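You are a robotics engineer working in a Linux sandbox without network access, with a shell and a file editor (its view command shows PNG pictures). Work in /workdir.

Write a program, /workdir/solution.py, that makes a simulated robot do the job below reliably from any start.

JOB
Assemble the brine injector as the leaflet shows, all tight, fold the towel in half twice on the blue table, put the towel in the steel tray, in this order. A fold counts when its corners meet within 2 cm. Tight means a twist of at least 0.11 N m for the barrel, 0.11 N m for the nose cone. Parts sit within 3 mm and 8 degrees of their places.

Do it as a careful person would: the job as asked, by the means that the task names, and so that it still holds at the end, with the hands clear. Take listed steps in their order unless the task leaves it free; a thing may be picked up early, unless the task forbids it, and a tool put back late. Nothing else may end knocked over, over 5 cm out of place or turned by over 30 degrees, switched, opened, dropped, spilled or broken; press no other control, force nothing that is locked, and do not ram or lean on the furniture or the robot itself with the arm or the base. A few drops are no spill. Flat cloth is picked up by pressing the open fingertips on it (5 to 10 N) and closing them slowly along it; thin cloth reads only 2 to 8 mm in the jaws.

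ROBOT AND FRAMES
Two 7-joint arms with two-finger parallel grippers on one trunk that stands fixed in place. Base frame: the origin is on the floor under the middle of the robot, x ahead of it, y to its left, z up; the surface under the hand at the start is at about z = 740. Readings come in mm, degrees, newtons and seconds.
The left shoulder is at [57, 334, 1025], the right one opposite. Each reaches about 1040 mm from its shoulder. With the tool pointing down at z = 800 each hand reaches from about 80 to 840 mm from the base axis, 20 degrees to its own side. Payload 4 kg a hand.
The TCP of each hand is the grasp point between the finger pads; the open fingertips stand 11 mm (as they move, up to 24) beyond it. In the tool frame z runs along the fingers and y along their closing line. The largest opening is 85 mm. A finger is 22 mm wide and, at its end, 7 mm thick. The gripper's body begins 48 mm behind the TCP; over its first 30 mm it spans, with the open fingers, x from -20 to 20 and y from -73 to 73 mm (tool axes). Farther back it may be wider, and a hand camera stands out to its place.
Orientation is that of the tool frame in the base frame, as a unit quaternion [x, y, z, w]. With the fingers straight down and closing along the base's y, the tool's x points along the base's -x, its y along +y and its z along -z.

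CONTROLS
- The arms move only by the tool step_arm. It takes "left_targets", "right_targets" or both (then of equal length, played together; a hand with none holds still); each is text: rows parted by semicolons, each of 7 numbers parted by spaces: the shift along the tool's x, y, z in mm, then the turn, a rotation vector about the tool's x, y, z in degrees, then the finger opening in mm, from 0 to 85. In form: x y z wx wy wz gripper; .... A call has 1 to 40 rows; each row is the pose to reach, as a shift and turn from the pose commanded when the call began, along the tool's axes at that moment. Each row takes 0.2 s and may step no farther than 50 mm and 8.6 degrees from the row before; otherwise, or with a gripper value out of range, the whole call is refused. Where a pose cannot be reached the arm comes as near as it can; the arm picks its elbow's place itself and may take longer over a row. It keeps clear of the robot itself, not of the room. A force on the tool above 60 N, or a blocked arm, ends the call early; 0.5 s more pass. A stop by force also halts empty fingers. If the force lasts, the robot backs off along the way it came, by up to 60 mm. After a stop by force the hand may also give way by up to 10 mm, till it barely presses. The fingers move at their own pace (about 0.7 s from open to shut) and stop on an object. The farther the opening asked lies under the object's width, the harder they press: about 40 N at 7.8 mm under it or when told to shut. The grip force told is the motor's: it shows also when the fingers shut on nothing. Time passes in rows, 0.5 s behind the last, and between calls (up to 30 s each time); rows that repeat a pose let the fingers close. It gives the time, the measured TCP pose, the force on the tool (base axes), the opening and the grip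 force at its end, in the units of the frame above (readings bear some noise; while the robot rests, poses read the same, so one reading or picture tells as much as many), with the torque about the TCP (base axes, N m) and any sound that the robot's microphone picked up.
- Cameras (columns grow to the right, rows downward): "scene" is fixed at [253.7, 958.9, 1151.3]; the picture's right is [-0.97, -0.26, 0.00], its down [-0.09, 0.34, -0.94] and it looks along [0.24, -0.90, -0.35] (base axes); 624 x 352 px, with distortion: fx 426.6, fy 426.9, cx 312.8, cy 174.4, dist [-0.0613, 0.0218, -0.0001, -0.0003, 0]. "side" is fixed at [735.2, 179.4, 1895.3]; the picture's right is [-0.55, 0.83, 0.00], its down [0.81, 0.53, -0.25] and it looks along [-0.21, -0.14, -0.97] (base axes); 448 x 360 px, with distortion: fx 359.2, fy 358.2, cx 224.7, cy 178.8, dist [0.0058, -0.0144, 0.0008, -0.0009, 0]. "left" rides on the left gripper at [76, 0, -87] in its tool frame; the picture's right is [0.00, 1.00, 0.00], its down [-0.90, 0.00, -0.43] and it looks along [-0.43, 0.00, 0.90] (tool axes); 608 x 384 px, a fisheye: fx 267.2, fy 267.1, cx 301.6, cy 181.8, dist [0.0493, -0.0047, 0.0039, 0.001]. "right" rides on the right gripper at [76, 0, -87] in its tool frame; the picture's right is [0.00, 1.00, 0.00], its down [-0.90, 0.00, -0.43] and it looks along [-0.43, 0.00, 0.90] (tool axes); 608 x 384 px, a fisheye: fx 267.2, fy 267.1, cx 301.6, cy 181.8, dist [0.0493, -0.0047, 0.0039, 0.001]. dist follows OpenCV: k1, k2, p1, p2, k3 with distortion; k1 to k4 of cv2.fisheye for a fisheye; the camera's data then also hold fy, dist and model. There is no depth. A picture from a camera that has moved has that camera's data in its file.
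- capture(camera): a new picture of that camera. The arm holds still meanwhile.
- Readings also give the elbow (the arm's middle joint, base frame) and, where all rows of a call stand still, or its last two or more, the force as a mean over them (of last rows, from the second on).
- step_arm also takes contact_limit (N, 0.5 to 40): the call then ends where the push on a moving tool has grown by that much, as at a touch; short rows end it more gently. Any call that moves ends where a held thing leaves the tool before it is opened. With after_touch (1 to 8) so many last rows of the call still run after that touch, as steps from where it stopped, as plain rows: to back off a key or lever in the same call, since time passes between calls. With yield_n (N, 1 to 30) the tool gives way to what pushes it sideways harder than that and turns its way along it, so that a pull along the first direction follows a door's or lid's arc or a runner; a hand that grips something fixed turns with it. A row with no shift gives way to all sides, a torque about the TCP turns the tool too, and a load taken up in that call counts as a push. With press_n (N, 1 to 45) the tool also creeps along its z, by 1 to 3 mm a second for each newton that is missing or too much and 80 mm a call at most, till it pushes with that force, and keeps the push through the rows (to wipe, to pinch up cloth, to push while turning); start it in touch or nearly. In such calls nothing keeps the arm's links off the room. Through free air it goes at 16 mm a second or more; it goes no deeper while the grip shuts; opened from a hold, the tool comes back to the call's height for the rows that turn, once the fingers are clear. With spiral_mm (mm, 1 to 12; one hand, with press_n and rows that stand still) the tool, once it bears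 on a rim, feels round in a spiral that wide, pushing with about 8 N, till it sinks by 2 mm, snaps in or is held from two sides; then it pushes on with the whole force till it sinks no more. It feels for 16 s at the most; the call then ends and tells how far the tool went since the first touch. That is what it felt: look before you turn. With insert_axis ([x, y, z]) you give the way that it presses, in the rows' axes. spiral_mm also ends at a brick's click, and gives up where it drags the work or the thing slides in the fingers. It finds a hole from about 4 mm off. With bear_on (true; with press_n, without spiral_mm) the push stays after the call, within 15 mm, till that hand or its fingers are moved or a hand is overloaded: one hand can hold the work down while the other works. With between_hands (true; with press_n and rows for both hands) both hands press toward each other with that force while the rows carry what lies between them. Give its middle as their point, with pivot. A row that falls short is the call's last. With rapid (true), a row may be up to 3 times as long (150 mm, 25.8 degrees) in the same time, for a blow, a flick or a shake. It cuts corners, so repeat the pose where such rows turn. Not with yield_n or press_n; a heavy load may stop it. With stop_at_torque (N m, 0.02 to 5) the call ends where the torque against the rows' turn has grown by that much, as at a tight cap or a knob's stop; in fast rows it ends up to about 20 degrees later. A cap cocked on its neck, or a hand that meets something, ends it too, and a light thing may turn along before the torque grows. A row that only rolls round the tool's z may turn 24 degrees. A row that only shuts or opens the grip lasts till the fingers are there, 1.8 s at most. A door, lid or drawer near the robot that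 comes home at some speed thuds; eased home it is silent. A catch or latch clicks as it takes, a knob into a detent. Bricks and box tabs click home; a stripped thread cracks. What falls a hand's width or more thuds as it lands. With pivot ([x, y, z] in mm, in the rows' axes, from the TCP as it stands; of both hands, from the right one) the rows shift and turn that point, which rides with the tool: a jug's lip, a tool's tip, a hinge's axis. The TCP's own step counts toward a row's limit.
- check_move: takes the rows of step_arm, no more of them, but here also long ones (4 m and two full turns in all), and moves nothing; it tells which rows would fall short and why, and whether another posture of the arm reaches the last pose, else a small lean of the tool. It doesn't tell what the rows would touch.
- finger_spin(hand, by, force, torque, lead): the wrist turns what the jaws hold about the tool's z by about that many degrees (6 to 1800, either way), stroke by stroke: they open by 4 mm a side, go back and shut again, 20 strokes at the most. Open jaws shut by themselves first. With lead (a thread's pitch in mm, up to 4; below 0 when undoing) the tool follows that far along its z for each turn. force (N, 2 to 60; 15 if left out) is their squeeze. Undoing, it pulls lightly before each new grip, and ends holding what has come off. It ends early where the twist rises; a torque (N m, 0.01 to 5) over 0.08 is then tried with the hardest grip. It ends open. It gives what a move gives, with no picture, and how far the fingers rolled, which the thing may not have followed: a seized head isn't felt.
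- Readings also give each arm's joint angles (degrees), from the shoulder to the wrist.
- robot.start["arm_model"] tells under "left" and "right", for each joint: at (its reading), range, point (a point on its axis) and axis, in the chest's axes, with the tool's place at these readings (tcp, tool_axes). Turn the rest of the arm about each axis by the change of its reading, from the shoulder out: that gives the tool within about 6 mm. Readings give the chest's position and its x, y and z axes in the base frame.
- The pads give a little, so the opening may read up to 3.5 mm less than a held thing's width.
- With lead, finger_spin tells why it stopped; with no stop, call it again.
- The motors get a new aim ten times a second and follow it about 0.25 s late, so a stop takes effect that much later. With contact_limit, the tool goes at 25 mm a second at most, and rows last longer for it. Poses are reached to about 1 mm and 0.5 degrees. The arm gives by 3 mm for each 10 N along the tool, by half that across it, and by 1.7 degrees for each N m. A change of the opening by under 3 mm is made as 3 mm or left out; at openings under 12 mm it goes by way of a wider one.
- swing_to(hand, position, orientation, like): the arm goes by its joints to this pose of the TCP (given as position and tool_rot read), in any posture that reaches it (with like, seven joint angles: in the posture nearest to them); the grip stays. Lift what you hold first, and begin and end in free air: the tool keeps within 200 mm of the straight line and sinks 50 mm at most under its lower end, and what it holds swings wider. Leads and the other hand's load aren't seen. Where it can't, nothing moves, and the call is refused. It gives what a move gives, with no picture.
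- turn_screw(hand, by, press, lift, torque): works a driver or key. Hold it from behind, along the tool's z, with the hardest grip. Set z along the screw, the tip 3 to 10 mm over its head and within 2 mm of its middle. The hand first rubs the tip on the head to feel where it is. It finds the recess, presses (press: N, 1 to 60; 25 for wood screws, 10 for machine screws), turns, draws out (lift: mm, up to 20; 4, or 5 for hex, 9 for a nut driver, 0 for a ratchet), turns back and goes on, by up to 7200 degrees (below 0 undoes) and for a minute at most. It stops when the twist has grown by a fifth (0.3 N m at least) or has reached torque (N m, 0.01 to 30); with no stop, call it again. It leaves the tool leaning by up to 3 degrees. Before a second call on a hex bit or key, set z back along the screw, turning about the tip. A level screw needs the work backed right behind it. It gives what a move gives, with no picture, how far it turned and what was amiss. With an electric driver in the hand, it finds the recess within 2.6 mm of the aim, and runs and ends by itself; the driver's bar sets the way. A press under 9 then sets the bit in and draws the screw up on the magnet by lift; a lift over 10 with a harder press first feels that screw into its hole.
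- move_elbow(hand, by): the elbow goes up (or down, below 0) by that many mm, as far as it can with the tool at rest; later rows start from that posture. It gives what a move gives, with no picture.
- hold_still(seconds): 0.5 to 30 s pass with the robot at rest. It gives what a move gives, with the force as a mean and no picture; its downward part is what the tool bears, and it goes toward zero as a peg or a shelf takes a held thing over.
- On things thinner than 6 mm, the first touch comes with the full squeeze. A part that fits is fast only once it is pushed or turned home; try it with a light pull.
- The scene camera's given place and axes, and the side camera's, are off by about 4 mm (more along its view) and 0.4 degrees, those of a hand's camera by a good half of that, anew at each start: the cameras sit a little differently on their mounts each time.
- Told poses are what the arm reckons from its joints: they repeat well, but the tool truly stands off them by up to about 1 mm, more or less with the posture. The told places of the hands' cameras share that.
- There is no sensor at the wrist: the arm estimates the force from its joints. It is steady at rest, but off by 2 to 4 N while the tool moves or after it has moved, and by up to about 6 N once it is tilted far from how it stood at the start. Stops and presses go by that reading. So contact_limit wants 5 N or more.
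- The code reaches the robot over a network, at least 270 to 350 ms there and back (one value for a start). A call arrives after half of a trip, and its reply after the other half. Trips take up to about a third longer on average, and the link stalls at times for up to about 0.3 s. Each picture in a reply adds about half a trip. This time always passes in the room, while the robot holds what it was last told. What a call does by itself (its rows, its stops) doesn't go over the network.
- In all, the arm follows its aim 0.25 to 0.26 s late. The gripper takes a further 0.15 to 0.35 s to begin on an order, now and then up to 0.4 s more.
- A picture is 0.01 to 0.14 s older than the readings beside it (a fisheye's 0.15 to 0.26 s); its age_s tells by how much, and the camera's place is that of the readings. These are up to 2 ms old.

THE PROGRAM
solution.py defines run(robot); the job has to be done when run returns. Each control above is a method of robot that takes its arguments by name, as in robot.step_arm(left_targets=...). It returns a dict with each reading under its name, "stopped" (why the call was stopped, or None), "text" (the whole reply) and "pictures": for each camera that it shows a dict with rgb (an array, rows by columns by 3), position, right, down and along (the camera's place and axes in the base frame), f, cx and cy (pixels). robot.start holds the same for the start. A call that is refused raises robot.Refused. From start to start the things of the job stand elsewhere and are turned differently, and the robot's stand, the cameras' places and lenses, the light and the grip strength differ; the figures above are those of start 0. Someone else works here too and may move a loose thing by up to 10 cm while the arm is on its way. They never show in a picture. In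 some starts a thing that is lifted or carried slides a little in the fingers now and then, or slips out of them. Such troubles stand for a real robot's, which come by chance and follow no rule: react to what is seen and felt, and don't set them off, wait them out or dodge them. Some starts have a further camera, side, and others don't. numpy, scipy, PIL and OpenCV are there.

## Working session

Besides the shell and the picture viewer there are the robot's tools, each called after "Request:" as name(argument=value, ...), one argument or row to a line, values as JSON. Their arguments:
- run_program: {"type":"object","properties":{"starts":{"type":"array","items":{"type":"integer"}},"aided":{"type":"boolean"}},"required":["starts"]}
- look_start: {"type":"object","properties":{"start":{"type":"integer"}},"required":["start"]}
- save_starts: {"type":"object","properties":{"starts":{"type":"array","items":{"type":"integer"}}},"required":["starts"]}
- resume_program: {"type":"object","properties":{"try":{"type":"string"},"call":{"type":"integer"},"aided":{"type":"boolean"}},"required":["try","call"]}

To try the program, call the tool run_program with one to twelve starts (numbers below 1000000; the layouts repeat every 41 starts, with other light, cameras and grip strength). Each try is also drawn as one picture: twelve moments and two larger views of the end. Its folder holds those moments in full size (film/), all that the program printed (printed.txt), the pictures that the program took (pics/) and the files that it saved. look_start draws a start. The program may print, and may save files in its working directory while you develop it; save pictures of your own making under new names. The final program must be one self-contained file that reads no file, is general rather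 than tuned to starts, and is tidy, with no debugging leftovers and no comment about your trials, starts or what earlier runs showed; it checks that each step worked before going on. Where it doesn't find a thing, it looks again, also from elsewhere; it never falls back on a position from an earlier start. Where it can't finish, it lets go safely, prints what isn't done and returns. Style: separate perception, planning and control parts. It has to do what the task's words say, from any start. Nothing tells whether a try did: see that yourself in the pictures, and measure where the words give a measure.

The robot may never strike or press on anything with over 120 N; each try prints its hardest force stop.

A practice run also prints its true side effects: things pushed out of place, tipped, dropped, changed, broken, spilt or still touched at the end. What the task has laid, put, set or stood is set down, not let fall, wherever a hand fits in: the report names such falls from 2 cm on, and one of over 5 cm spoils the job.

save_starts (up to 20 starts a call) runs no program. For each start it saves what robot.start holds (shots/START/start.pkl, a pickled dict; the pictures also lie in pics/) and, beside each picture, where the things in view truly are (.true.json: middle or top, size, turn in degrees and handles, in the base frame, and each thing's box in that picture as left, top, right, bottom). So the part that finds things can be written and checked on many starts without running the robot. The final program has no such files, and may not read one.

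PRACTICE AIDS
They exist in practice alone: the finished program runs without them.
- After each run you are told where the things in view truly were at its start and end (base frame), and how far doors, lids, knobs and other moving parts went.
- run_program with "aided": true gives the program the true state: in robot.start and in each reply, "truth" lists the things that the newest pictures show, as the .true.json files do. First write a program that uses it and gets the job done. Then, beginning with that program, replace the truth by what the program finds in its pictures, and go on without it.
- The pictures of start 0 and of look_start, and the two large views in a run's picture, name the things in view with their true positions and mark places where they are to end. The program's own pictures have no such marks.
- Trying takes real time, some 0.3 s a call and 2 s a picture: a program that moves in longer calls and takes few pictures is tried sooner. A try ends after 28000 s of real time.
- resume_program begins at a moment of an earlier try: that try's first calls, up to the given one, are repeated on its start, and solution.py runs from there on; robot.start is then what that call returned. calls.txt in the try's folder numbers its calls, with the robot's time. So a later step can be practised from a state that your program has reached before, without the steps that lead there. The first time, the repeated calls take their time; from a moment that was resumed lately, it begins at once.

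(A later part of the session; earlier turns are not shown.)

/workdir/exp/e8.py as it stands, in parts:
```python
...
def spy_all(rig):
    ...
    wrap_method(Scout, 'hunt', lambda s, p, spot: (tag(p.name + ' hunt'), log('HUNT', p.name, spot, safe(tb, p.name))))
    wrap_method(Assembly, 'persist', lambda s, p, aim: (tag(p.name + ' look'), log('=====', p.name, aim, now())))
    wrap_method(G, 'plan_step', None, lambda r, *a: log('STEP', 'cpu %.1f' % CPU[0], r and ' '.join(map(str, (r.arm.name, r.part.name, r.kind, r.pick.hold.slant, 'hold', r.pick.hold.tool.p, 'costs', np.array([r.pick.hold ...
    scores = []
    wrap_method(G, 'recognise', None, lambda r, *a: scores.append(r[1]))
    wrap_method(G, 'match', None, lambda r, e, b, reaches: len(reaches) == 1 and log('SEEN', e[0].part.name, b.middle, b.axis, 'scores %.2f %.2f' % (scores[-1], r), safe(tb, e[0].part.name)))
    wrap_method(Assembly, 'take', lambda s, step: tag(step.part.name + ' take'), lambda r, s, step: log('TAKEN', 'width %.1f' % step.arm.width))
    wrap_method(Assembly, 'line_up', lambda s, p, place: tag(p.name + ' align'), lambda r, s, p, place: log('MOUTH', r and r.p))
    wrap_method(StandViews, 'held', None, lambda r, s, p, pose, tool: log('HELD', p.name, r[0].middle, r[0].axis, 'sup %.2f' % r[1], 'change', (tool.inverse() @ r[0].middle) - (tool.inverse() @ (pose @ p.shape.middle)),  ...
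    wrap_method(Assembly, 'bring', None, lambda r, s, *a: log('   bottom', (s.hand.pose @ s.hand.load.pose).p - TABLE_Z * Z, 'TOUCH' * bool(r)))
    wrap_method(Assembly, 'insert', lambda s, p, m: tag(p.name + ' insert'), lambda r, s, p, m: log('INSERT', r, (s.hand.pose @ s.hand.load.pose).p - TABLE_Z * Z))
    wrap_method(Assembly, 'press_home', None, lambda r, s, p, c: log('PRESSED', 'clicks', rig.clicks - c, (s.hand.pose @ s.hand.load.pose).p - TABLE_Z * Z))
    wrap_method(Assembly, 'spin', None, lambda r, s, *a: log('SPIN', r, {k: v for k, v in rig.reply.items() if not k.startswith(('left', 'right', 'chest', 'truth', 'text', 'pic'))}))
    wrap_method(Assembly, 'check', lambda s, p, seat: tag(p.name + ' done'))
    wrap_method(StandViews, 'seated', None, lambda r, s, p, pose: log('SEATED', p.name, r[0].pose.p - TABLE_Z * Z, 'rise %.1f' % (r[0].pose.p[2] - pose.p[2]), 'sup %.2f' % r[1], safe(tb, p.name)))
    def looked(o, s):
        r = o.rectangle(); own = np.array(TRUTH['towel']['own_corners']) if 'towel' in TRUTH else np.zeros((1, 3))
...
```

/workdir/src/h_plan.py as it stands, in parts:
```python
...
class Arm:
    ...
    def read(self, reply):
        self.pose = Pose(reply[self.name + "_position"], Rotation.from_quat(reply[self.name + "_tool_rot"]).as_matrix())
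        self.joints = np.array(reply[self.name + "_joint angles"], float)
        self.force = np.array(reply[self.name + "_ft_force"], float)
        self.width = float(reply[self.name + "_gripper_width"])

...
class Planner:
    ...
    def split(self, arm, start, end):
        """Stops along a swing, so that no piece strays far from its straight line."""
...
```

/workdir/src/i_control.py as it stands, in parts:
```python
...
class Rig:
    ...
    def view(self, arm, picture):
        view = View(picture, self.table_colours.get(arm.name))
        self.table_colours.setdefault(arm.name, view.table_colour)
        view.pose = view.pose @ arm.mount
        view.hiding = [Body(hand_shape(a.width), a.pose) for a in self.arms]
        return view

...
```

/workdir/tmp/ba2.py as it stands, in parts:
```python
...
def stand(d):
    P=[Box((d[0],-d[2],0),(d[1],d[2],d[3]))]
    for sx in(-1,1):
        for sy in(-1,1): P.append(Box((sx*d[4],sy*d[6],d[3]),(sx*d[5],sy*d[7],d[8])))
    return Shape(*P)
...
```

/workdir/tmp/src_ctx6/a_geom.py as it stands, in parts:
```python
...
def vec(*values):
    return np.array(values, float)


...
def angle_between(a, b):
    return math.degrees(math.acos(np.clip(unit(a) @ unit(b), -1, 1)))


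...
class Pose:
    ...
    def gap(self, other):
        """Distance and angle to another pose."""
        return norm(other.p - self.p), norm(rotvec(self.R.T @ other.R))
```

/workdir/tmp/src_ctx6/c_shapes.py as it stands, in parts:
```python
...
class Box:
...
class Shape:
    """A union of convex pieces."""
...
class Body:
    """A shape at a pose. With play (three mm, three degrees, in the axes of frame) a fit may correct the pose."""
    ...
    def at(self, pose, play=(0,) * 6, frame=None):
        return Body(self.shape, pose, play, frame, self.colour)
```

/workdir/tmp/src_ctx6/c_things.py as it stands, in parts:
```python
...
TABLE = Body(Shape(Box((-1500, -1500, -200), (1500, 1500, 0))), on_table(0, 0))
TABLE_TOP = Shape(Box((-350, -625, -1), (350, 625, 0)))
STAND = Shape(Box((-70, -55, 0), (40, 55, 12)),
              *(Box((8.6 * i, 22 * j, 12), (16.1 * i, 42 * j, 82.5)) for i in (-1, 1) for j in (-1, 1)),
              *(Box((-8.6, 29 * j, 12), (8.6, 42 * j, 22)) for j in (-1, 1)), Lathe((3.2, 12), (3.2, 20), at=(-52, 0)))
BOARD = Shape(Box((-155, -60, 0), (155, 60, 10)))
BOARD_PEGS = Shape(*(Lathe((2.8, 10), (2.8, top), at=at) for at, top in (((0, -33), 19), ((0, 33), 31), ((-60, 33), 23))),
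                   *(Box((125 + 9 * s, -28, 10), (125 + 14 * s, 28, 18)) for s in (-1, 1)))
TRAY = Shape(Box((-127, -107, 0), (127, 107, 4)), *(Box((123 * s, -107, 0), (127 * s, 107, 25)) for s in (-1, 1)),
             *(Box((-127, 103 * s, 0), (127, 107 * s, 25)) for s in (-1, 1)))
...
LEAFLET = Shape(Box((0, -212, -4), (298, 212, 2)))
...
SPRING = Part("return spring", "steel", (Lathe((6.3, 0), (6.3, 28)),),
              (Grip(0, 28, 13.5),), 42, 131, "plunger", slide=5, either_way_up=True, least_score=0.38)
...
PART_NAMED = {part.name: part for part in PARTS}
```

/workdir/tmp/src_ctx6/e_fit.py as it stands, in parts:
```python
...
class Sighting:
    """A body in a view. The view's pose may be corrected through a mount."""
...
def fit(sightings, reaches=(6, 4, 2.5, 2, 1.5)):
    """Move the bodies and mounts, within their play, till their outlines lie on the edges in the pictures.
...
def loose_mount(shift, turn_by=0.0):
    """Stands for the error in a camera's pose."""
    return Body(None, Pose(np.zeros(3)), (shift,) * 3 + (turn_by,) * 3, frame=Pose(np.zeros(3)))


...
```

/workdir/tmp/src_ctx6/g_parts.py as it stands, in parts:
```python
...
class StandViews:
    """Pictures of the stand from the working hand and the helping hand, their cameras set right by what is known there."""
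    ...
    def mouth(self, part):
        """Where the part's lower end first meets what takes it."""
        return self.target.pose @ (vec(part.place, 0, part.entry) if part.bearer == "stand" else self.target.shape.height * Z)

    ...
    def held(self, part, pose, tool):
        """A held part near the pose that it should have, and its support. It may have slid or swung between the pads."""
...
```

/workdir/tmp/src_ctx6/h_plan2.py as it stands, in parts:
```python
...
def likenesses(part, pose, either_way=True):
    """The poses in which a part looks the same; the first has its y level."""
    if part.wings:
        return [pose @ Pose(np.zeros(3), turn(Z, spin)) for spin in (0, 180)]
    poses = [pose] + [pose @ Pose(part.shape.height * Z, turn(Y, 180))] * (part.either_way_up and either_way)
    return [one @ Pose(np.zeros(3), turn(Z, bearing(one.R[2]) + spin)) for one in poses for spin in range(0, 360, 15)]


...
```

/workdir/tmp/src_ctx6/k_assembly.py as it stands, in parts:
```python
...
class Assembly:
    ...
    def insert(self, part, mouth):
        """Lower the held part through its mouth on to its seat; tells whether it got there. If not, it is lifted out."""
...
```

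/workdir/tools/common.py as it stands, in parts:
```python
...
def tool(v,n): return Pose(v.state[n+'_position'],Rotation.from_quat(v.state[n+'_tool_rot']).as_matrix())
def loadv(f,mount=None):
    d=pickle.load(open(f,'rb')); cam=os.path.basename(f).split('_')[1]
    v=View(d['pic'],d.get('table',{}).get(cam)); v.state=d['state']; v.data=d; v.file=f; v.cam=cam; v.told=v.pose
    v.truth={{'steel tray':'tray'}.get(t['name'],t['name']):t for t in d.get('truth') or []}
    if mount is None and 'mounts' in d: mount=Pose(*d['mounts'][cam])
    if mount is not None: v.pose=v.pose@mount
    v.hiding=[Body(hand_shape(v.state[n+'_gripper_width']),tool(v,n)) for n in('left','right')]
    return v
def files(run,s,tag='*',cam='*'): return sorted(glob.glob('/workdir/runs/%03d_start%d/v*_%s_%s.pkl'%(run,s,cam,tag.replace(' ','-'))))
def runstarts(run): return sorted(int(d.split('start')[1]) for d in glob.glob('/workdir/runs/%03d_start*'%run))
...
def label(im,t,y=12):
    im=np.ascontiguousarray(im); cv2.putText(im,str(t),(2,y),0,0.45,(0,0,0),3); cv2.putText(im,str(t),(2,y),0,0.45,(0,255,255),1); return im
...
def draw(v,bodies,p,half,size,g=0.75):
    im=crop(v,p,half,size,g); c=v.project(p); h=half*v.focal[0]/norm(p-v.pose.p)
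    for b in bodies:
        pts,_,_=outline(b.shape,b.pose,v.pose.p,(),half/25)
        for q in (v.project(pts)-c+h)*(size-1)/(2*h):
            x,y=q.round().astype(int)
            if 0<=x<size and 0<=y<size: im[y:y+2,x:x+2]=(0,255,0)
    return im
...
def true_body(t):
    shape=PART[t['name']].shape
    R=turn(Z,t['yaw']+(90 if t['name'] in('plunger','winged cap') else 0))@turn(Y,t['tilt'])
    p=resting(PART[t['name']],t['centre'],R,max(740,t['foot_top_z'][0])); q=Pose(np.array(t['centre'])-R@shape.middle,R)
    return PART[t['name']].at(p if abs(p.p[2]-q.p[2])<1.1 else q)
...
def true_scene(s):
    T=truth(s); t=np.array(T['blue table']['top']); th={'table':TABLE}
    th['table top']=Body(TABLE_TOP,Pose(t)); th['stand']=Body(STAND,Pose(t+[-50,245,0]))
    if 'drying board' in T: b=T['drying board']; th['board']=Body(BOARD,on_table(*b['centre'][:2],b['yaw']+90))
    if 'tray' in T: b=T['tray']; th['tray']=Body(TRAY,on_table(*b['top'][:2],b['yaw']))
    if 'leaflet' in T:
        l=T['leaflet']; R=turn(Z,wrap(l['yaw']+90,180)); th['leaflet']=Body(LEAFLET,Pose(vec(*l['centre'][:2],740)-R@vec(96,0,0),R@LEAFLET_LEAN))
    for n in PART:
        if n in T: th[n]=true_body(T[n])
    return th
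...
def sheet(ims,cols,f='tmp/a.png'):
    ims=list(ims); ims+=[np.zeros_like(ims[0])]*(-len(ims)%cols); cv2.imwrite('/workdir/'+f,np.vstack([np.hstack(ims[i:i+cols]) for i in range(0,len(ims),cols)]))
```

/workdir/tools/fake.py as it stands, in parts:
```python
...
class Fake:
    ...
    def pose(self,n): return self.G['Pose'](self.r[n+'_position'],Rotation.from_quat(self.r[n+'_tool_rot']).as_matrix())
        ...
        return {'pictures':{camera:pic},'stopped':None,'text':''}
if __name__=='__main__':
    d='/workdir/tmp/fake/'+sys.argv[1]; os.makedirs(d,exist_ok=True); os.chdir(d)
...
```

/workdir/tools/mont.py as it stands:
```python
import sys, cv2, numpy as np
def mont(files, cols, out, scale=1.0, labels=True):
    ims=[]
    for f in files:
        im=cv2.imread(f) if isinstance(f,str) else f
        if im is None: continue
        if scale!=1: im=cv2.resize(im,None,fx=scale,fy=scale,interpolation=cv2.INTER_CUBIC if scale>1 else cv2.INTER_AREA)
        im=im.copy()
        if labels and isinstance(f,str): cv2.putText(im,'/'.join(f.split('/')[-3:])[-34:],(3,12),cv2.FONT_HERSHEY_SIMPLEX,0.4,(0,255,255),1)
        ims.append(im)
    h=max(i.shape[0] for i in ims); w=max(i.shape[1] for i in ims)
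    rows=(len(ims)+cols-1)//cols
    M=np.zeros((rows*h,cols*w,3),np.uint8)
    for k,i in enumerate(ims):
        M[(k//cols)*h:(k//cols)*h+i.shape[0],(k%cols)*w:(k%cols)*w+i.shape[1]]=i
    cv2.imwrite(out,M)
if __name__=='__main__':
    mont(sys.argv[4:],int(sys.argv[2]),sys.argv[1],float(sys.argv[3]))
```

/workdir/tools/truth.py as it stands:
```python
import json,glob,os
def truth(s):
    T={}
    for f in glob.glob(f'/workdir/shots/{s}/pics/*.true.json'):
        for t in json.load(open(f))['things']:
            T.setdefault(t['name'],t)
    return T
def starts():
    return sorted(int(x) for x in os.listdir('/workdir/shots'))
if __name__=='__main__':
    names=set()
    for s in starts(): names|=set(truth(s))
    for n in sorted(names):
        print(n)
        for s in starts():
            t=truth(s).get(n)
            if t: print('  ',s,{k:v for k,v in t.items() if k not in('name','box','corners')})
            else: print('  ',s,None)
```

```bash
cd /workdir && cat src/e_fit.py | sed -n 1,183p; sed -n 1,24p tools/common.py; sed -n '/^def draw/,/^def overlay/p' tools/common.py
```

```text
def hull_sides(flat):
    """Indices of a flat point set's convex hull, and each side's outward normal and offset."""
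    order = cv2.convexHull(flat.astype(np.float32), returnPoints=False)[:, 0]
    sides = np.roll(flat[order], -1, axis=0) - flat[order]
    normals = units(sides[:, ::-1] * [1, -1])
    return order, normals, (normals * flat[order]).sum(1)


def outline(shape, pose, eye, hiding=(), spacing=1.3):
    """Points on a shape's silhouette as seen from the eye, the direction out of the shape at each, and whose piece."""
    towards = pose @ shape.middle - eye
    depth = norm(towards)
    frame = align(Z, towards)

    def flatten(points):
        q = (points - eye) @ frame
        return depth * q[:, :2] / np.maximum(q[:, 2:], 5.0)

    corners = [pose @ piece.vertices for piece in shape.pieces]
    hulls = [hull_sides(flatten(c)) for c in corners]
    points, outwards, owners = [], [], []
    for i, (vertices, (order, normals, _)) in enumerate(zip(corners, hulls)):
        ring = vertices[np.append(order, order[0])]
        run = np.append(0, np.cumsum(np.linalg.norm(np.diff(flatten(ring), axis=0), axis=1)))
        stops = np.arange(spacing / 2, run[-1], spacing)
        found = np.stack([np.interp(stops, run, ring[:, k]) for k in range(3)], 1)
        out = normals[np.searchsorted(run, stops) - 1]
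        probe = flatten(found) + 0.8 * out
        keep = np.ones(len(found), bool)
        for j, (_, other, offsets) in enumerate(hulls):
            if j != i:
                keep &= (probe @ other.T - offsets).max(1) > 0
        points.append(found[keep])
        outwards.append(out[keep] @ frame[:, :2].T)
        owners.append(np.full(keep.sum(), i))
    points, outwards, owners = map(np.concatenate, (points, outwards, owners))
    seen = ~hidden(points + outwards, eye, hiding) & ~hidden(points - outwards, eye, hiding)
    return points[seen], outwards[seen], owners[seen]


def hidden(points, eye, bodies):
    """Which points lie behind one of these bodies."""
    result = np.zeros(len(points), bool)
    ranges = np.linalg.norm(points - eye, axis=1)
    rays = (points - eye) / ranges[:, None]
    for body in bodies:
        inverse = body.pose.inverse()
        start, local = inverse @ eye, rays @ body.pose.R
        for piece in body.shape.pieces:
            middle = piece.vertices.mean(0)
            size = np.linalg.norm(piece.vertices - middle, axis=1).max()
            along = local @ (middle - start)
            near = ~result & (norm(middle - start) ** 2 - along ** 2 < size ** 2) & (along - size < ranges)
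            if near.any():
                steps = along[near, None] + np.linspace(-size, size, int(min(size, 40)) + 4)
                inside = piece.distance(start + local[near, None] * steps[..., None]) < 0.3
                result[near] = (inside & (steps > 10) & (steps < ranges[near, None] - 2.5)).any(1)
    return result


def sample(image, pixels):
    pixels = pixels.astype(np.float32)
    return cv2.remap(image, pixels[..., 0], pixels[..., 1], cv2.INTER_LINEAR, borderMode=cv2.BORDER_REPLICATE)


class Sighting:
    """A body in a view. The view's pose may be corrected through a mount."""

    STEP = 0.5

    def __init__(self, view, body, mount=None, hiding=(), spacing=1.3, weight=1.0):
        self.view, self.body, self.mount = view, body, mount
        self.hiding, self.spacing, self.weight = hiding, spacing, weight
        self.support = 0.0

    @property
    def camera(self):
        return self.view.pose @ self.mount.pose if self.mount else self.view.pose

    def project(self, points):
        return self.view.project((self.view.pose @ self.camera.inverse()) @ points)

    def measure(self, reach):
        """Look for the edge within reach (pixels) of each point of the predicted outline."""
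        pose = self.body.pose
        points, outwards, owners = outline(self.body.shape, pose, self.camera.p, self.hiding, self.spacing)
        pixels = self.project(points)
        seen = self.view.shows(pixels)
        points, outwards, owners, pixels = points[seen], outwards[seen], owners[seen], pixels[seen]
        self.local, self.pixels = pose.inverse() @ points, pixels
        if not len(points):
            self.normals, self.edges, self.trust = pixels, pixels, np.zeros(0)
            return
        along = units(self.project(points + 0.1 * units(np.cross(outwards, points - self.camera.p))) - pixels)
        normals = along[:, ::-1] * [1, -1]
        normals *= np.sign(((self.project(points + 0.1 * outwards) - pixels) * normals).sum(1))[:, None]
        offsets = np.arange(-reach - 2, reach + 2.01, self.STEP)
        line = pixels[:, None] + normals[:, None] * offsets[:, None]
        profile = sum(sample(self.view.shades, line + k * along[:, None]) for k in (-1, 0, 1)) / 3
        strength = np.linalg.norm(profile[:, 4:] - profile[:, :-4], axis=-1)
        score = np.minimum(strength, 30 + 0.2 * strength)[:, 2:-2]
        for i, piece in enumerate(self.body.shape.pieces):
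            colour = piece.colour or self.body.colour
            if colour and (owners == i).any():
                belongs = sample(self.view.likeness(colour), line[owners == i])
                score[owners == i] *= (0.3 if colour in GREYS else 0.1) + np.clip(belongs[:, :-8] - belongs[:, 8:], 0, 1)
        peaks = (strength[:, 2:-2] >= strength[:, 1:-3]) & (strength[:, 2:-2] >= strength[:, 3:-1])
        score = score * peaks * np.exp(-0.5 * (offsets[4:-4] / reach) ** 2)
        rows, best = np.arange(len(points)), score.argmax(1)
        before, at, after = (strength[rows, best + k] for k in (1, 2, 3))
        shift = np.clip(0.5 * (before - after) / np.minimum(before - 2 * at + after, -1e-3), -1, 1)
        self.normals = normals
        self.edges = pixels + normals * (offsets[4:-4][best] + shift * self.STEP)[:, None]
        self.trust = np.clip((score[rows, best] - 2) / 10, 0, 1)

    def linearise(self):
        """Edge errors in pixels, the points, and how a shift of each changes its error."""
        points = self.body.pose @ self.local
        pixels = self.project(points)
        slope = np.stack([((self.project(points + 0.1 * e) - pixels) * self.normals).sum(1) * 10 for e in (X, Y, Z)], 1)
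        return ((pixels - self.edges) * self.normals).sum(1), points, slope


def twist_rows(points, slope, frame):
    slope = slope @ frame.R
    return np.hstack([slope, np.radians(np.cross(frame.inverse() @ points, slope))])


def fit(sightings, reaches=(6, 4, 2.5, 2, 1.5)):
    """Move the bodies and mounts, within their play, till their outlines lie on the edges in the pictures.

    Each sighting's support becomes the share of its outline that is borne out."""
    free = list({id(b): b for s in sightings for b in (s.body, s.mount) if b is not None and b.play.any()}.values())
    slots = {id(b): slice(6 * i, 6 * i + 6) for i, b in enumerate(free)}
    stiffness = 1 / np.maximum(np.concatenate([b.play for b in free] or [[]]), 1e-4) ** 2
    origins, state = [b.pose for b in free], np.zeros(6 * len(free))
    for reach in reaches:
        for s in sightings:
            s.measure(reach)
        for _ in range(3 if free else 0):
            normal, gradient = np.diag(stiffness), stiffness * state
            for s in sightings:
                errors, points, slope = s.linearise()
                rows = np.zeros((len(errors), len(state)))
                if id(s.body) in slots:
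                    rows[:, slots[id(s.body)]] = twist_rows(points, slope, s.body.frame)
                if id(s.mount) in slots:
                    rows[:, slots[id(s.mount)]] = -twist_rows(points, slope, s.view.pose @ s.mount.frame)
                weights = s.weight * s.trust / (1 + (errors / (0.35 * reach)) ** 2) ** 2
                normal, gradient = normal + rows.T @ (rows * weights[:, None]), gradient + rows.T @ (weights * errors)
            state = state - np.linalg.solve(normal, gradient)
            for body, origin in zip(free, origins):
                step = state[slots[id(body)]]
                body.pose = body.frame @ Pose(step[:3], from_rotvec(step[3:])) @ body.frame.inverse() @ origin
    for s in sightings:
        errors = s.linearise()[0]
        s.support = float((s.trust * np.exp(-0.5 * errors ** 2)).sum() / max(len(errors), 12))
    return float(np.average([s.support for s in sightings], weights=[len(s.trust) + 1 for s in sightings]))



def loose_mount(shift, turn_by=0.0):
    """Stands for the error in a camera's pose."""
    return Body(None, Pose(np.zeros(3)), (shift,) * 3 + (turn_by,) * 3, frame=Pose(np.zeros(3)))


def camera_mount(views, opening):
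    """The correction of a hand camera's told pose, from where it sees the pads of its own fingers."""
    half, tip = opening / 2, fingertip(opening) - 2.3
    pads = Shape(*(box for s in (-1, 1) for box in (Box((-11, s * half, tip - 37), (11, s * (half + 6.6), tip)),
                                                    Box((-8.9, s * (half + 5), tip - 37), (8.9, s * (half + 12.3), tip - 8)))))
    links = Shape(*(Box((-18, s * (half - 3), tip - 68), (18, s * (half + 35), tip - 31)) for s in (-1, 1)))
    best = None
    for depth in (0, -5, 5):
        mount = loose_mount(3.0)
        mount.pose = Pose(depth * Z)
        hands = [view.pose @ CAMERA.inverse() for view in views]
        support = fit([Sighting(view, Body(pads, hand), mount, [Body(links, hand)]) for view, hand in zip(views, hands)],
                      (12, 8, 5, 3, 2, 1.5))
        if best is None or support > best[0]:
            best = support, mount.pose
    return best[1]
import sys,glob,pickle,json,os,time
sys.path.insert(0,'/workdir/src'); sys.path.insert(0,'/workdir/tools')
for _f in sorted(glob.glob('/workdir/src/*.py')): exec(compile(open(_f).read(),_f,'exec'))
from mont import mont
from truth import truth,starts
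np.set_printoptions(precision=2,suppress=True,linewidth=170)
I=Pose(np.zeros(3))
def tool(v,n): return Pose(v.state[n+'_position'],Rotation.from_quat(v.state[n+'_tool_rot']).as_matrix())
def loadv(f,mount=None):
    d=pickle.load(open(f,'rb')); cam=os.path.basename(f).split('_')[1]
    v=View(d['pic'],d.get('table',{}).get(cam)); v.state=d['state']; v.data=d; v.file=f; v.cam=cam; v.told=v.pose
    v.truth={{'steel tray':'tray'}.get(t['name'],t['name']):t for t in d.get('truth') or []}
    if mount is None and 'mounts' in d: mount=Pose(*d['mounts'][cam])
    if mount is not None: v.pose=v.pose@mount
    v.hiding=[Body(hand_shape(v.state[n+'_gripper_width']),tool(v,n)) for n in('left','right')]
    return v
def files(run,s,tag='*',cam='*'): return sorted(glob.glob('/workdir/runs/%03d_start%d/v*_%s_%s.pkl'%(run,s,cam,tag.replace(' ','-'))))
def runstarts(run): return sorted(int(d.split('start')[1]) for d in glob.glob('/workdir/runs/%03d_start*'%run))
def start_views(s,run=None):
    st=pickle.load(open(f'/workdir/shots/{s}/start.pkl' if run is None else '/workdir/runs/%03d_start%d/start.pkl'%(run,s),'rb'))
    class Rb: start=st
    rig=Rig(Rb)
    return rig,[rig.view(a,st['pictures'][a.name]) for a in rig.arms]
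def rectify(v,origin,ax,ay,w,h,s):
def draw(v,bodies,p,half,size,g=0.75):
    im=crop(v,p,half,size,g); c=v.project(p); h=half*v.focal[0]/norm(p-v.pose.p)
    for b in bodies:
        pts,_,_=outline(b.shape,b.pose,v.pose.p,(),half/25)
        for q in (v.project(pts)-c+h)*(size-1)/(2*h):
            x,y=q.round().astype(int)
            if 0<=x<size and 0<=y<size: im[y:y+2,x:x+2]=(0,255,0)
    return im
def overlay(s,scale=4,pad=14,size=None):
```

```bash
cd /workdir && cat > tmp/al.py <<'E'
import sys; sys.path.insert(0,'tools')
from common import *
SH={'table':TABLE.shape,'table top':TABLE_TOP,'stand':STAND,'board':BOARD,'pegs':BOARD_PEGS,'tray':TRAY,'leaflet':LEAFLET}
def things_of(v):
    th={}
    for k,(p,R) in v.data['things'].items():
        if k in PART_NAMED: th[k]=PART_NAMED[k].at(Pose(p,R))
        elif k in SH: th[k]=Body(SH[k],Pose(p,R))
    return th
def pairs(run,starts=None,names=None):
    for s in starts or runstarts(run):
        fs=files(run,s,'*-align')
        for a,b in zip(fs[::2],fs[1::2]):
            name=os.path.basename(a).split('_')[2][:-10].replace('-',' ')
            if names and name not in names: continue
            yield s,PART_NAMED[name],[loadv(a),loadv(b)]
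if __name__=='__main__':
    run=int(sys.argv[1]); names=[n.replace('-',' ') for n in os.environ.get('N','').split()]; ims=[]; E=[]
    for s,part,views in pairs(run,[int(x) for x in sys.argv[2:]],names):
        th=things_of(views[0]); hand=tool(views[0],'left'); load=Pose(*views[0].data['loads']['left'])
        sv=StandViews(views,th,part.bearer); held,sup=sv.held(part,hand@load,hand)
        T={**views[0].truth,**views[1].truth}; t=T.get(part.name); m=sv.mouth(part)
        tb=T.get(part.bearer)
        rel=held.middle-m
        ref=np.array(tb['centre'],float) if tb else None
        err=(rel[:2]-(np.array(t['centre'])-ref)[:2]) if tb and t else np.zeros(2)*np.nan
        zerr=(rel[2]-(t['centre'][2]-tb['foot_top_z'][1])) if tb and t else np.nan
        print(s,os.path.basename(views[0].file)[:4],'%-13s'%part.name,'sup %.2f'%sup,'known',np.array([k.support for k in sv.known]),'relerr',err.round(1),'%.1f'%zerr,'mouth-prior',(m-(th[part.bearer].pose@(th[part.bearer].shape.height*Z)))[:3].round(1) if tb else '','tilt %.0f true %s'%(angle_between(held.axis,Z),t and t['tilt']),'cams',*[mo.pose.p.round(1) for _,mo in sv.cameras])
        if tb and t: E.append([*err,zerr])
        if os.environ.get('P'):
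            for v,mo in sv.cameras:
                v.pose=v.pose@mo.pose; ims.append(label(draw(v,[held,sv.target],m+5*Z,float(os.environ.get('H',45)),250),'%d %s'%(s,os.path.basename(v.file)[:4])))
    E=np.array(E); print('rms',np.sqrt((E**2).mean(0)),'median',np.median(np.abs(E),0))
    if ims: sheet(ims,6)
E
rm -f tmp/a.png; P=1 N="dose-collar winged-cap" python tmp/al.py 10 3 9 0 1
```

```text
3 v020 dose collar   sup 0.85 known [0.66 0.76 0.65 0.77] relerr [-0.4  0.8] 1.4 mouth-prior [-0.  -0.8 -1.2] tilt 0 true 1 cams [-0.2 -1.1 -0.6] [ 0.3  0.2 -0.1]
3 v022 dose collar   sup 0.85 known [0.65 0.79 0.61 0.81] relerr [-0.2 -3.4] 0.4 mouth-prior [-0.5  3.2 -0.6] tilt 1 true 1 cams [ 0.3 -1.1 -1.3] [ 0.7 -0.4 -0. ]
3 v024 dose collar   sup 0.76 known [0.68 0.76 0.64 0.83] relerr [ 0.2 -0.2] 0.7 mouth-prior [-0.3  0.4 -0.5] tilt 0 true 1 cams [-0.1 -1.  -0.3] [0.4 0.2 0.1]
3 v036 winged cap    sup 0.76 known [0.72 0.78 0.11 0.66] relerr [-0.1  3.9] 0.7 mouth-prior [-0.5 -2.3 -1.5] tilt 1 true 4 cams [-0.5 -1.1  0.1] [ 0.5  0.4 -0.2]
3 v038 winged cap    sup 0.71 known [0.71 0.75 0.   0.74] relerr [-0.7  0.8] -1.2 mouth-prior [-0.7  0.2  0. ] tilt 0 true 3 cams [-0.5 -0.8  0.4] [ 0.5 -0.2 -0.3]
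3 v040 winged cap    sup 0.74 known [0.85 0.75 0.08 0.73] relerr [-0.3  3.4] 3.5 mouth-prior [-0.5 -2.1 -3.7] tilt 0 true 2 cams [-0.6 -1.6 -0.1] [ 0.3  0.2 -0.8]
9 v029 dose collar   sup 0.71 known [0.77 0.89 0.58 0.69] relerr [-0.8 -4.4] 1.6 mouth-prior [-0.1  2.3 -0.4] tilt 3 true 1 cams [-0.2 -1.1 -0.9] [-0.3  0.5  0.2]
9 v031 dose collar   sup 0.84 known [0.79 0.9  0.5  0.75] relerr [-0.2 -0.9] 0.4 mouth-prior [-0.   0.2  0.6] tilt 0 true 4 cams [-0.1 -1.2 -1.4] [-0.1 -0.5  0. ]
9 v033 dose collar   sup 0.82 known [0.76 0.89 0.62 0.71] relerr [-1.  -2.8] 1.0 mouth-prior [0.  1.  0.2] tilt 0 true 4 cams [-0.  -1.  -1.3] [-0.4  0.   0.1]
0 v018 dose collar   sup 0.71 known [0.68 0.73 0.65 0.73] relerr [-0.8 -0.9] 1.5 mouth-prior [ 0.1  1.4 -0.2] tilt 0 true 0 cams [-1.7 -0.8 -1.3] [0.4 0.1 0.1]
1 v020 dose collar   sup 0.82 known [0.68 0.81 0.53 0.76] relerr [-0.  -0.4] 3.1 mouth-prior [-0.4  0.7 -0.4] tilt 0 true 0 cams [-0.7 -0.6  0. ] [-0.1  0.1 -0.1]
1 v022 dose collar   sup 0.80 known [0.67 0.81 0.45 0.72] relerr [-0.4 -0.1] 2.0 mouth-prior [-0.3  0.4 -0.3] tilt 0 true 0 cams [-0.7 -0.6 -0. ] [-0.2 -0.1 -0.1]
1 v043 winged cap    sup 0.55 known [0.63 0.79 0.22 0.72] relerr [-0.3 -0.2] 1.9 mouth-prior [-0.5 -0.5 -0.4] tilt 0 true 6 cams [-0.8 -0.7 -0.4] [ 0.2 -0.3 -0.2]
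rms [0.52 2.31 1.76] median [0.29 0.88 1.36]
```

View /workdir/tmp/a.png

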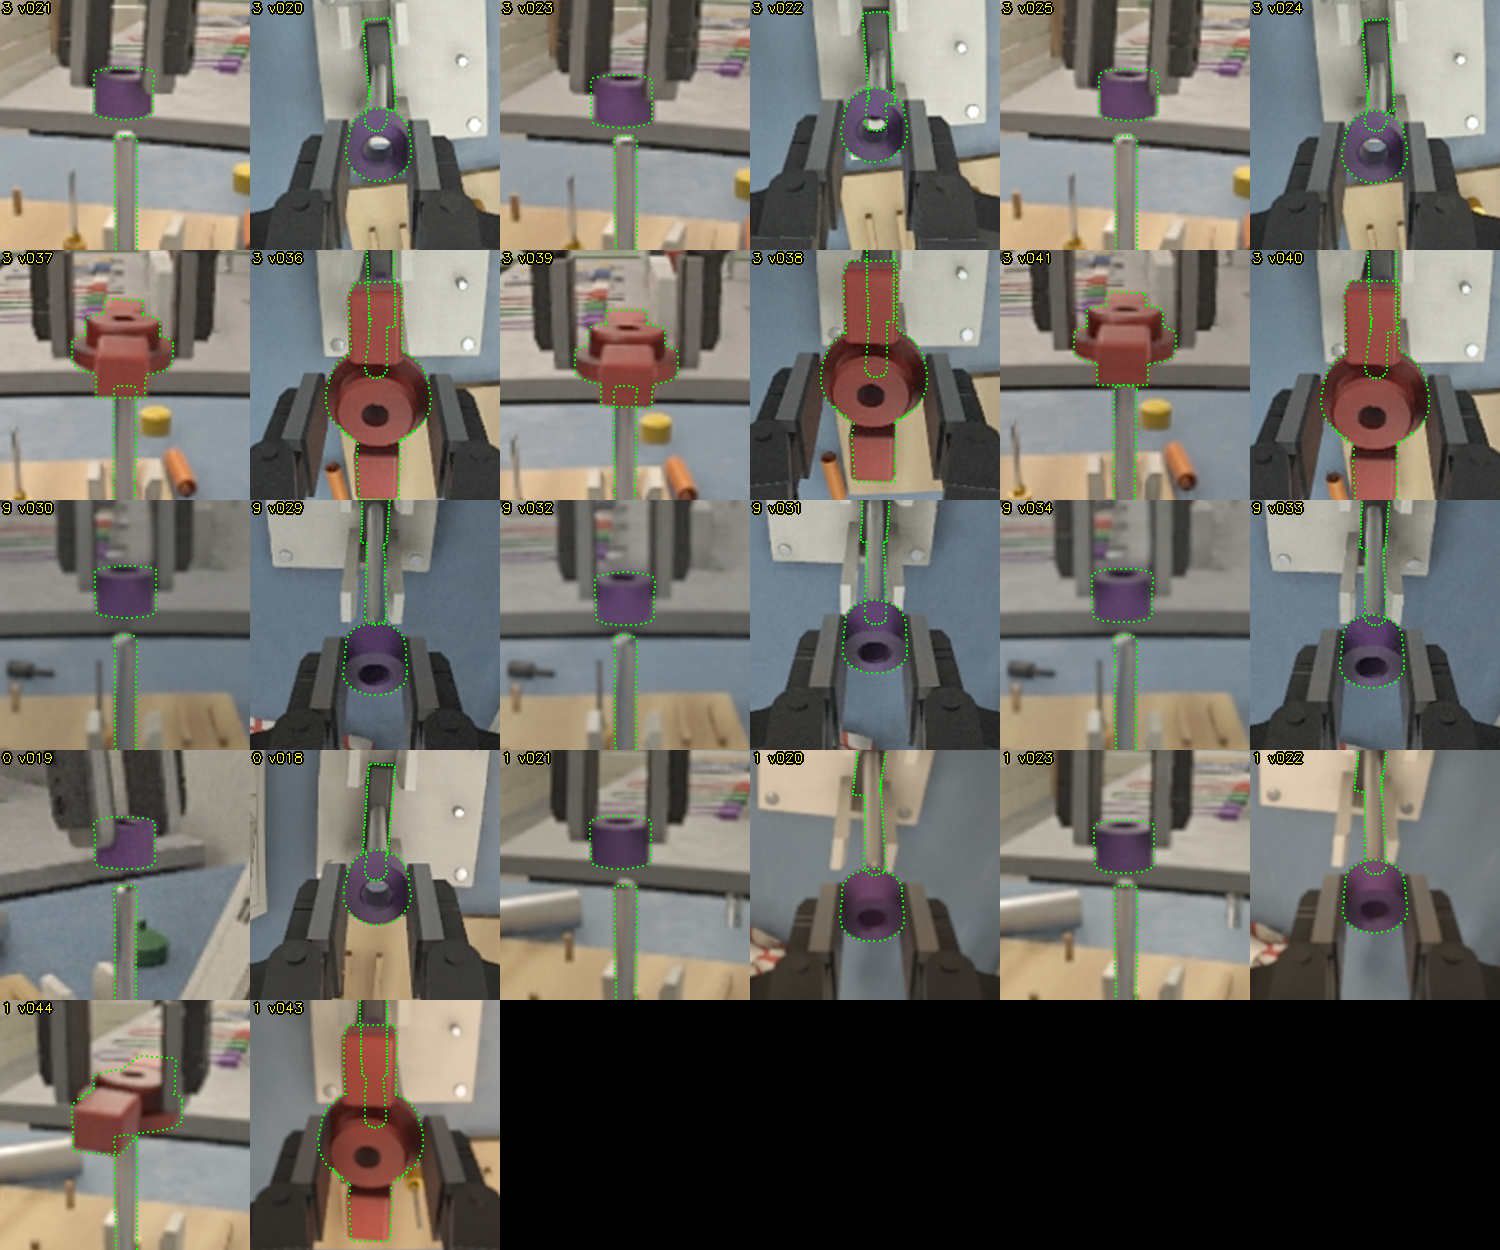

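```bash
cd /workdir && cat > tmp/al2.py <<'E'
import sys; sys.path.insert(0,'tmp'); sys.argv=sys.argv
exec(open('tmp/al.py').read().split("if __name__")[0])
def make(views,things,part,held,hide,play,nominal,sw,cam):
    self=StandViews.__new__(StandViews); bearer=part.bearer; stand=things['stand']
    if bearer!='stand':
        pose=things[bearer].pose
        if nominal:
            b=PART_NAMED[bearer]; n=stand.pose@vec(0,0,b.seat); pose=Pose(vec(*n[:2],pose.p[2]),pose.R if not b.wings else min(likenesses(b,stand.pose),key=lambda q:q.gap(pose)[1]).R)
        self.target=things[bearer].at(pose,play)
    else: self.target=stand
    self.cameras=list(zip(views[::-1],(loose_mount(*cam[0]),loose_mount(*cam[1]))))
    self.others=[body for name,body in things.items() if name not in ("table","table top","board")]
    hiding=[held]*hide
    self.known=[Sighting(view,body,mount,[*view.hiding,*hiding,*(b for b in self.others if b is not own)],spacing,weight) for view,mount in self.cameras for body,own,spacing,weight in ((self.target,things[bearer],1.0,1.0),(stand,stand,3.0,sw))]
    fit(self.known,(7,5,3,2)); return self
def fat(part,pose,g=1.5):
    return Body(Shape(*[Box(p.vertices.min(0)-g,p.vertices.max(0)+g) for p in part.pieces]),pose)
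C=((1.5,.2),(.7,.1))
V={'old':(0,(1.2,1.2,1.2,.3,.3,0),0,.15,C),'hide':(1,(1.2,1.2,1.2,.3,.3,0),0,.15,C),'tight':(1,(.4,.4,.6,.1,.1,0),0,.15,C),'nom':(1,(.4,.4,.6,.1,.1,0),1,.15,C),'nom2':(1,(.25,.25,.5,.06,.06,0),1,.3,C)}
res={k:[] for k in V}; names=[]
for s,part,views in pairs(10,[int(x) for x in sys.argv[1:]]):
    if part is SPRING or part.bearer=='stand': continue
    th=things_of(views[0]); hand=tool(views[0],'left'); load=Pose(*views[0].data['loads']['left'])
    T={**views[0].truth,**views[1].truth}; t=T.get(part.name); tb=T.get(part.bearer)
    if not (t and tb): continue
    line='%2d %-12s'%(s,part.name)
    for k,v in V.items():
        sv=make(views,th,part,fat(part,hand@load),*v); held,sup=sv.held(part,hand@load,hand); rel=held.middle-sv.mouth(part)
        err=np.append(rel[:2]-(np.array(t['centre'])-tb['centre'])[:2],rel[2]-(t['centre'][2]-tb['foot_top_z'][1])); res[k].append(err); line+=' | %4.1f %4.1f %4.1f'%tuple(err)
    print(line,flush=True)
for k,E in res.items(): E=np.array(E); print(k,'mean',E.mean(0),'rms',np.sqrt((E**2).mean(0)),'max',np.abs(E).max(0))
E
(python tmp/al2.py 0 1 3 > tmp/o1 &  python tmp/al2.py 9 10 14 > tmp/o2; wait); cat tmp/o1 tmp/o2
```

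```text
 0 dose collar  | -0.8 -0.9  1.5 | -0.5 -0.4  1.7 | -0.9  0.7  1.0 | -0.5 -0.3  1.3 | -0.4 -0.0  1.3
 1 dose collar  | -0.0 -0.4  3.1 | -0.1 -0.2  3.0 | -0.2  0.2  2.9 | -0.2  0.0  3.0 | -0.3  0.4  2.9
 1 dose collar  | -0.4 -0.1  2.0 | -0.4 -0.0  2.0 | -0.5  0.3  1.9 | -0.5 -0.0  2.0 | -0.5  0.1  1.9
 1 winged cap   | -0.3 -0.2  1.9 | -0.2 -0.4  1.8 | -0.4 -0.6  1.8 | -0.4 -0.8  2.0 | -0.4 -1.2  1.9
 1 piston       | -0.7 -0.5  0.5 |  0.4 -0.1  3.3 |  0.2 -0.2  3.2 |  0.3 -0.1  3.1 |  0.4 -0.0  3.2
 1 piston       |  0.5 -0.0  1.4 |  0.3  0.3  2.0 |  0.2  0.9  2.0 |  0.2  0.5  2.0 |  0.2  0.6  2.1
 1 barrel       |  0.3 -0.5 -0.1 |  0.1 -0.9  0.1 | -0.1 -0.3 -0.2 | -0.1 -0.1 -0.3 | -0.0  0.0  0.0
 1 nose cone    | -0.2  0.0 -0.5 | -0.3  0.2 -0.2 | -0.3  0.2  0.1 | -0.3  0.2  0.1 | -0.3  0.3  0.1
 1 needle       | -0.2 -0.3  0.2 | -0.2 -0.3  0.2 | -0.2 -0.2  0.2 | -0.1  0.9 -0.2 | -0.1  0.9 -0.2
 3 dose collar  | -0.4  0.8  1.4 | -0.2 -0.1  0.4 | -0.4 -0.0  0.1 | -0.3 -0.5  0.1 | -0.4 -0.6  0.1
 3 dose collar  | -0.2 -3.4  0.4 |  0.0  0.2 -0.1 | -0.3  0.5 -0.5 | -0.3  0.0 -0.4 | -0.3 -0.0 -0.4
 3 dose collar  |  0.2 -0.2  0.7 | -0.0 -0.2  2.7 | -0.1  0.1  0.3 | -0.1 -0.4  0.3 | -0.1 -0.4  0.3
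 3 winged cap   | -0.1  3.9  0.7 | -0.1  0.5 -0.9 | -0.1  0.6 -0.9 | -0.0 -0.1 -0.9 | -0.1 -0.1 -0.8
 3 winged cap   | -0.7  0.8 -1.2 | -0.7  0.8 -1.2 | -0.7  1.0 -1.2 | -0.7  0.3 -1.2 | -0.8  0.3 -1.0
 3 winged cap   | -0.3  3.4  3.5 | -0.3  1.1 -0.9 | -0.3  1.1 -0.9 | -0.3  0.4 -0.9 | -0.3  0.3 -0.7
 3 piston       |  0.4 -0.9  1.1 |  0.4 -0.9  1.1 |  0.5 -1.0  1.1 |  1.0 -2.5  0.3 |  0.5 -1.2  1.1
old mean [-0.18  0.09  1.04] rms [0.42 1.63 1.59] max [0.84 3.92 3.55]
hide mean [-0.09 -0.03  0.94] rms [0.33 0.53 1.7 ] max [0.67 1.07 3.3 ]
tight mean [-0.23  0.21  0.68] rms [0.41 0.6  1.47] max [0.93 1.06 3.16]
nom mean [-0.14 -0.16  0.64] rms [0.42 0.75 1.49] max [1.05 2.54 3.1 ]
nom2 mean [-0.19 -0.05  0.74] rms [0.37 0.56 1.5 ] max [0.8  1.22 3.21]
 9 dose collar  | -0.8 -4.4  1.6 | -0.9 -1.0  0.9 | -0.9 -0.8  0.9 | -0.8 -1.4  1.1 | -0.8 -1.3  1.1
 9 dose collar  | -0.2 -0.9  0.4 | -0.2 -1.0  0.4 | -0.1 -0.9  0.5 |  0.1 -1.7  0.7 |  0.1 -1.4  0.6
 9 dose collar  | -1.0 -2.8  1.0 | -1.1 -2.8  1.0 | -1.0 -2.3  0.9 | -0.8 -2.7  1.0 | -0.8 -1.9  0.8
10 dose collar  |  0.8 -1.2  1.3 |  0.7 -1.1  1.3 |  0.7 -0.7  1.4 |  0.6 -0.8  1.4 |  0.6 -0.6  1.4
10 winged cap   | -0.5  2.3  0.9 | -0.5  0.5 -0.1 | -0.2 -0.1 -0.1 | -0.5 -0.4 -0.1 | -0.4 -0.6  0.1
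10 winged cap   | -0.1  0.3  0.1 | -0.1  0.1  0.1 |  0.3 -0.4  0.1 | -0.0 -0.7  0.2 |  0.0 -0.9  0.3
10 piston       |  0.2 -0.1 -3.4 |  0.2  0.1  0.9 |  0.2  0.2  1.0 |  0.2  0.1  1.0 |  0.1  0.1  1.0
10 barrel       | -0.1  0.2  0.4 | -0.1 -0.6  0.7 | -0.2 -0.3  0.6 | -0.1 -0.5  0.7 | -0.2 -0.5  0.7
10 nose cone    |  0.0 -1.2 -0.0 | -0.0 -1.1  0.1 | -0.1 -1.1 -0.1 | -0.1 -1.2 -0.2 | -0.1 -1.2 -0.2
10 nose cone    | -0.2 -1.6 -0.3 | -0.3 -1.5  0.0 | -0.3 -1.6 -0.2 | -0.3 -1.7 -0.2 | -0.3 -1.7 -0.3
14 dose collar  | -0.2 -1.8  0.7 | -0.2 -1.8  0.7 | -0.2 -1.1  0.5 | -0.3 -2.0  0.7 | -0.3 -0.3  0.2
14 winged cap   | -0.6 -2.3  3.1 | -0.6 -0.5 -1.6 | -0.7 -0.2 -1.4 | -0.9 -1.2 -1.5 | -0.9 -1.3 -1.2
14 winged cap   | -1.2 -0.6  0.3 | -1.2 -1.4 -0.0 | -1.2 -1.2  0.1 | -1.4 -2.2  0.1 | -1.4 -2.4  0.3
14 piston       | -0.3 -0.1 -1.4 | -0.3 -0.1 -0.7 | -0.4 -0.2 -0.6 | -0.4 -0.2 -0.9 | -0.4 -0.3 -1.0
14 barrel       |  0.0 -0.4 -0.3 |  0.0 -0.4 -0.3 |  0.0 -0.4 -0.3 |  0.1 -0.3 -0.3 |  0.1 -0.4 -0.2
old mean [-0.28 -0.98  0.28] rms [0.56 1.79 1.41] max [1.19 4.4  3.36]
hide mean [-0.3  -0.84  0.22] rms [0.57 1.19 0.76] max [1.16 2.84 1.62]
tight mean [-0.28 -0.73  0.22] rms [0.58 0.96 0.72] max [1.24 2.28 1.44]
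nom mean [-0.31 -1.13  0.23] rms [0.58 1.38 0.8 ] max [1.37 2.7  1.49]
nom2 mean [-0.3  -0.98  0.22] rms [0.56 1.18 0.74] max [1.36 2.37 1.37]
```

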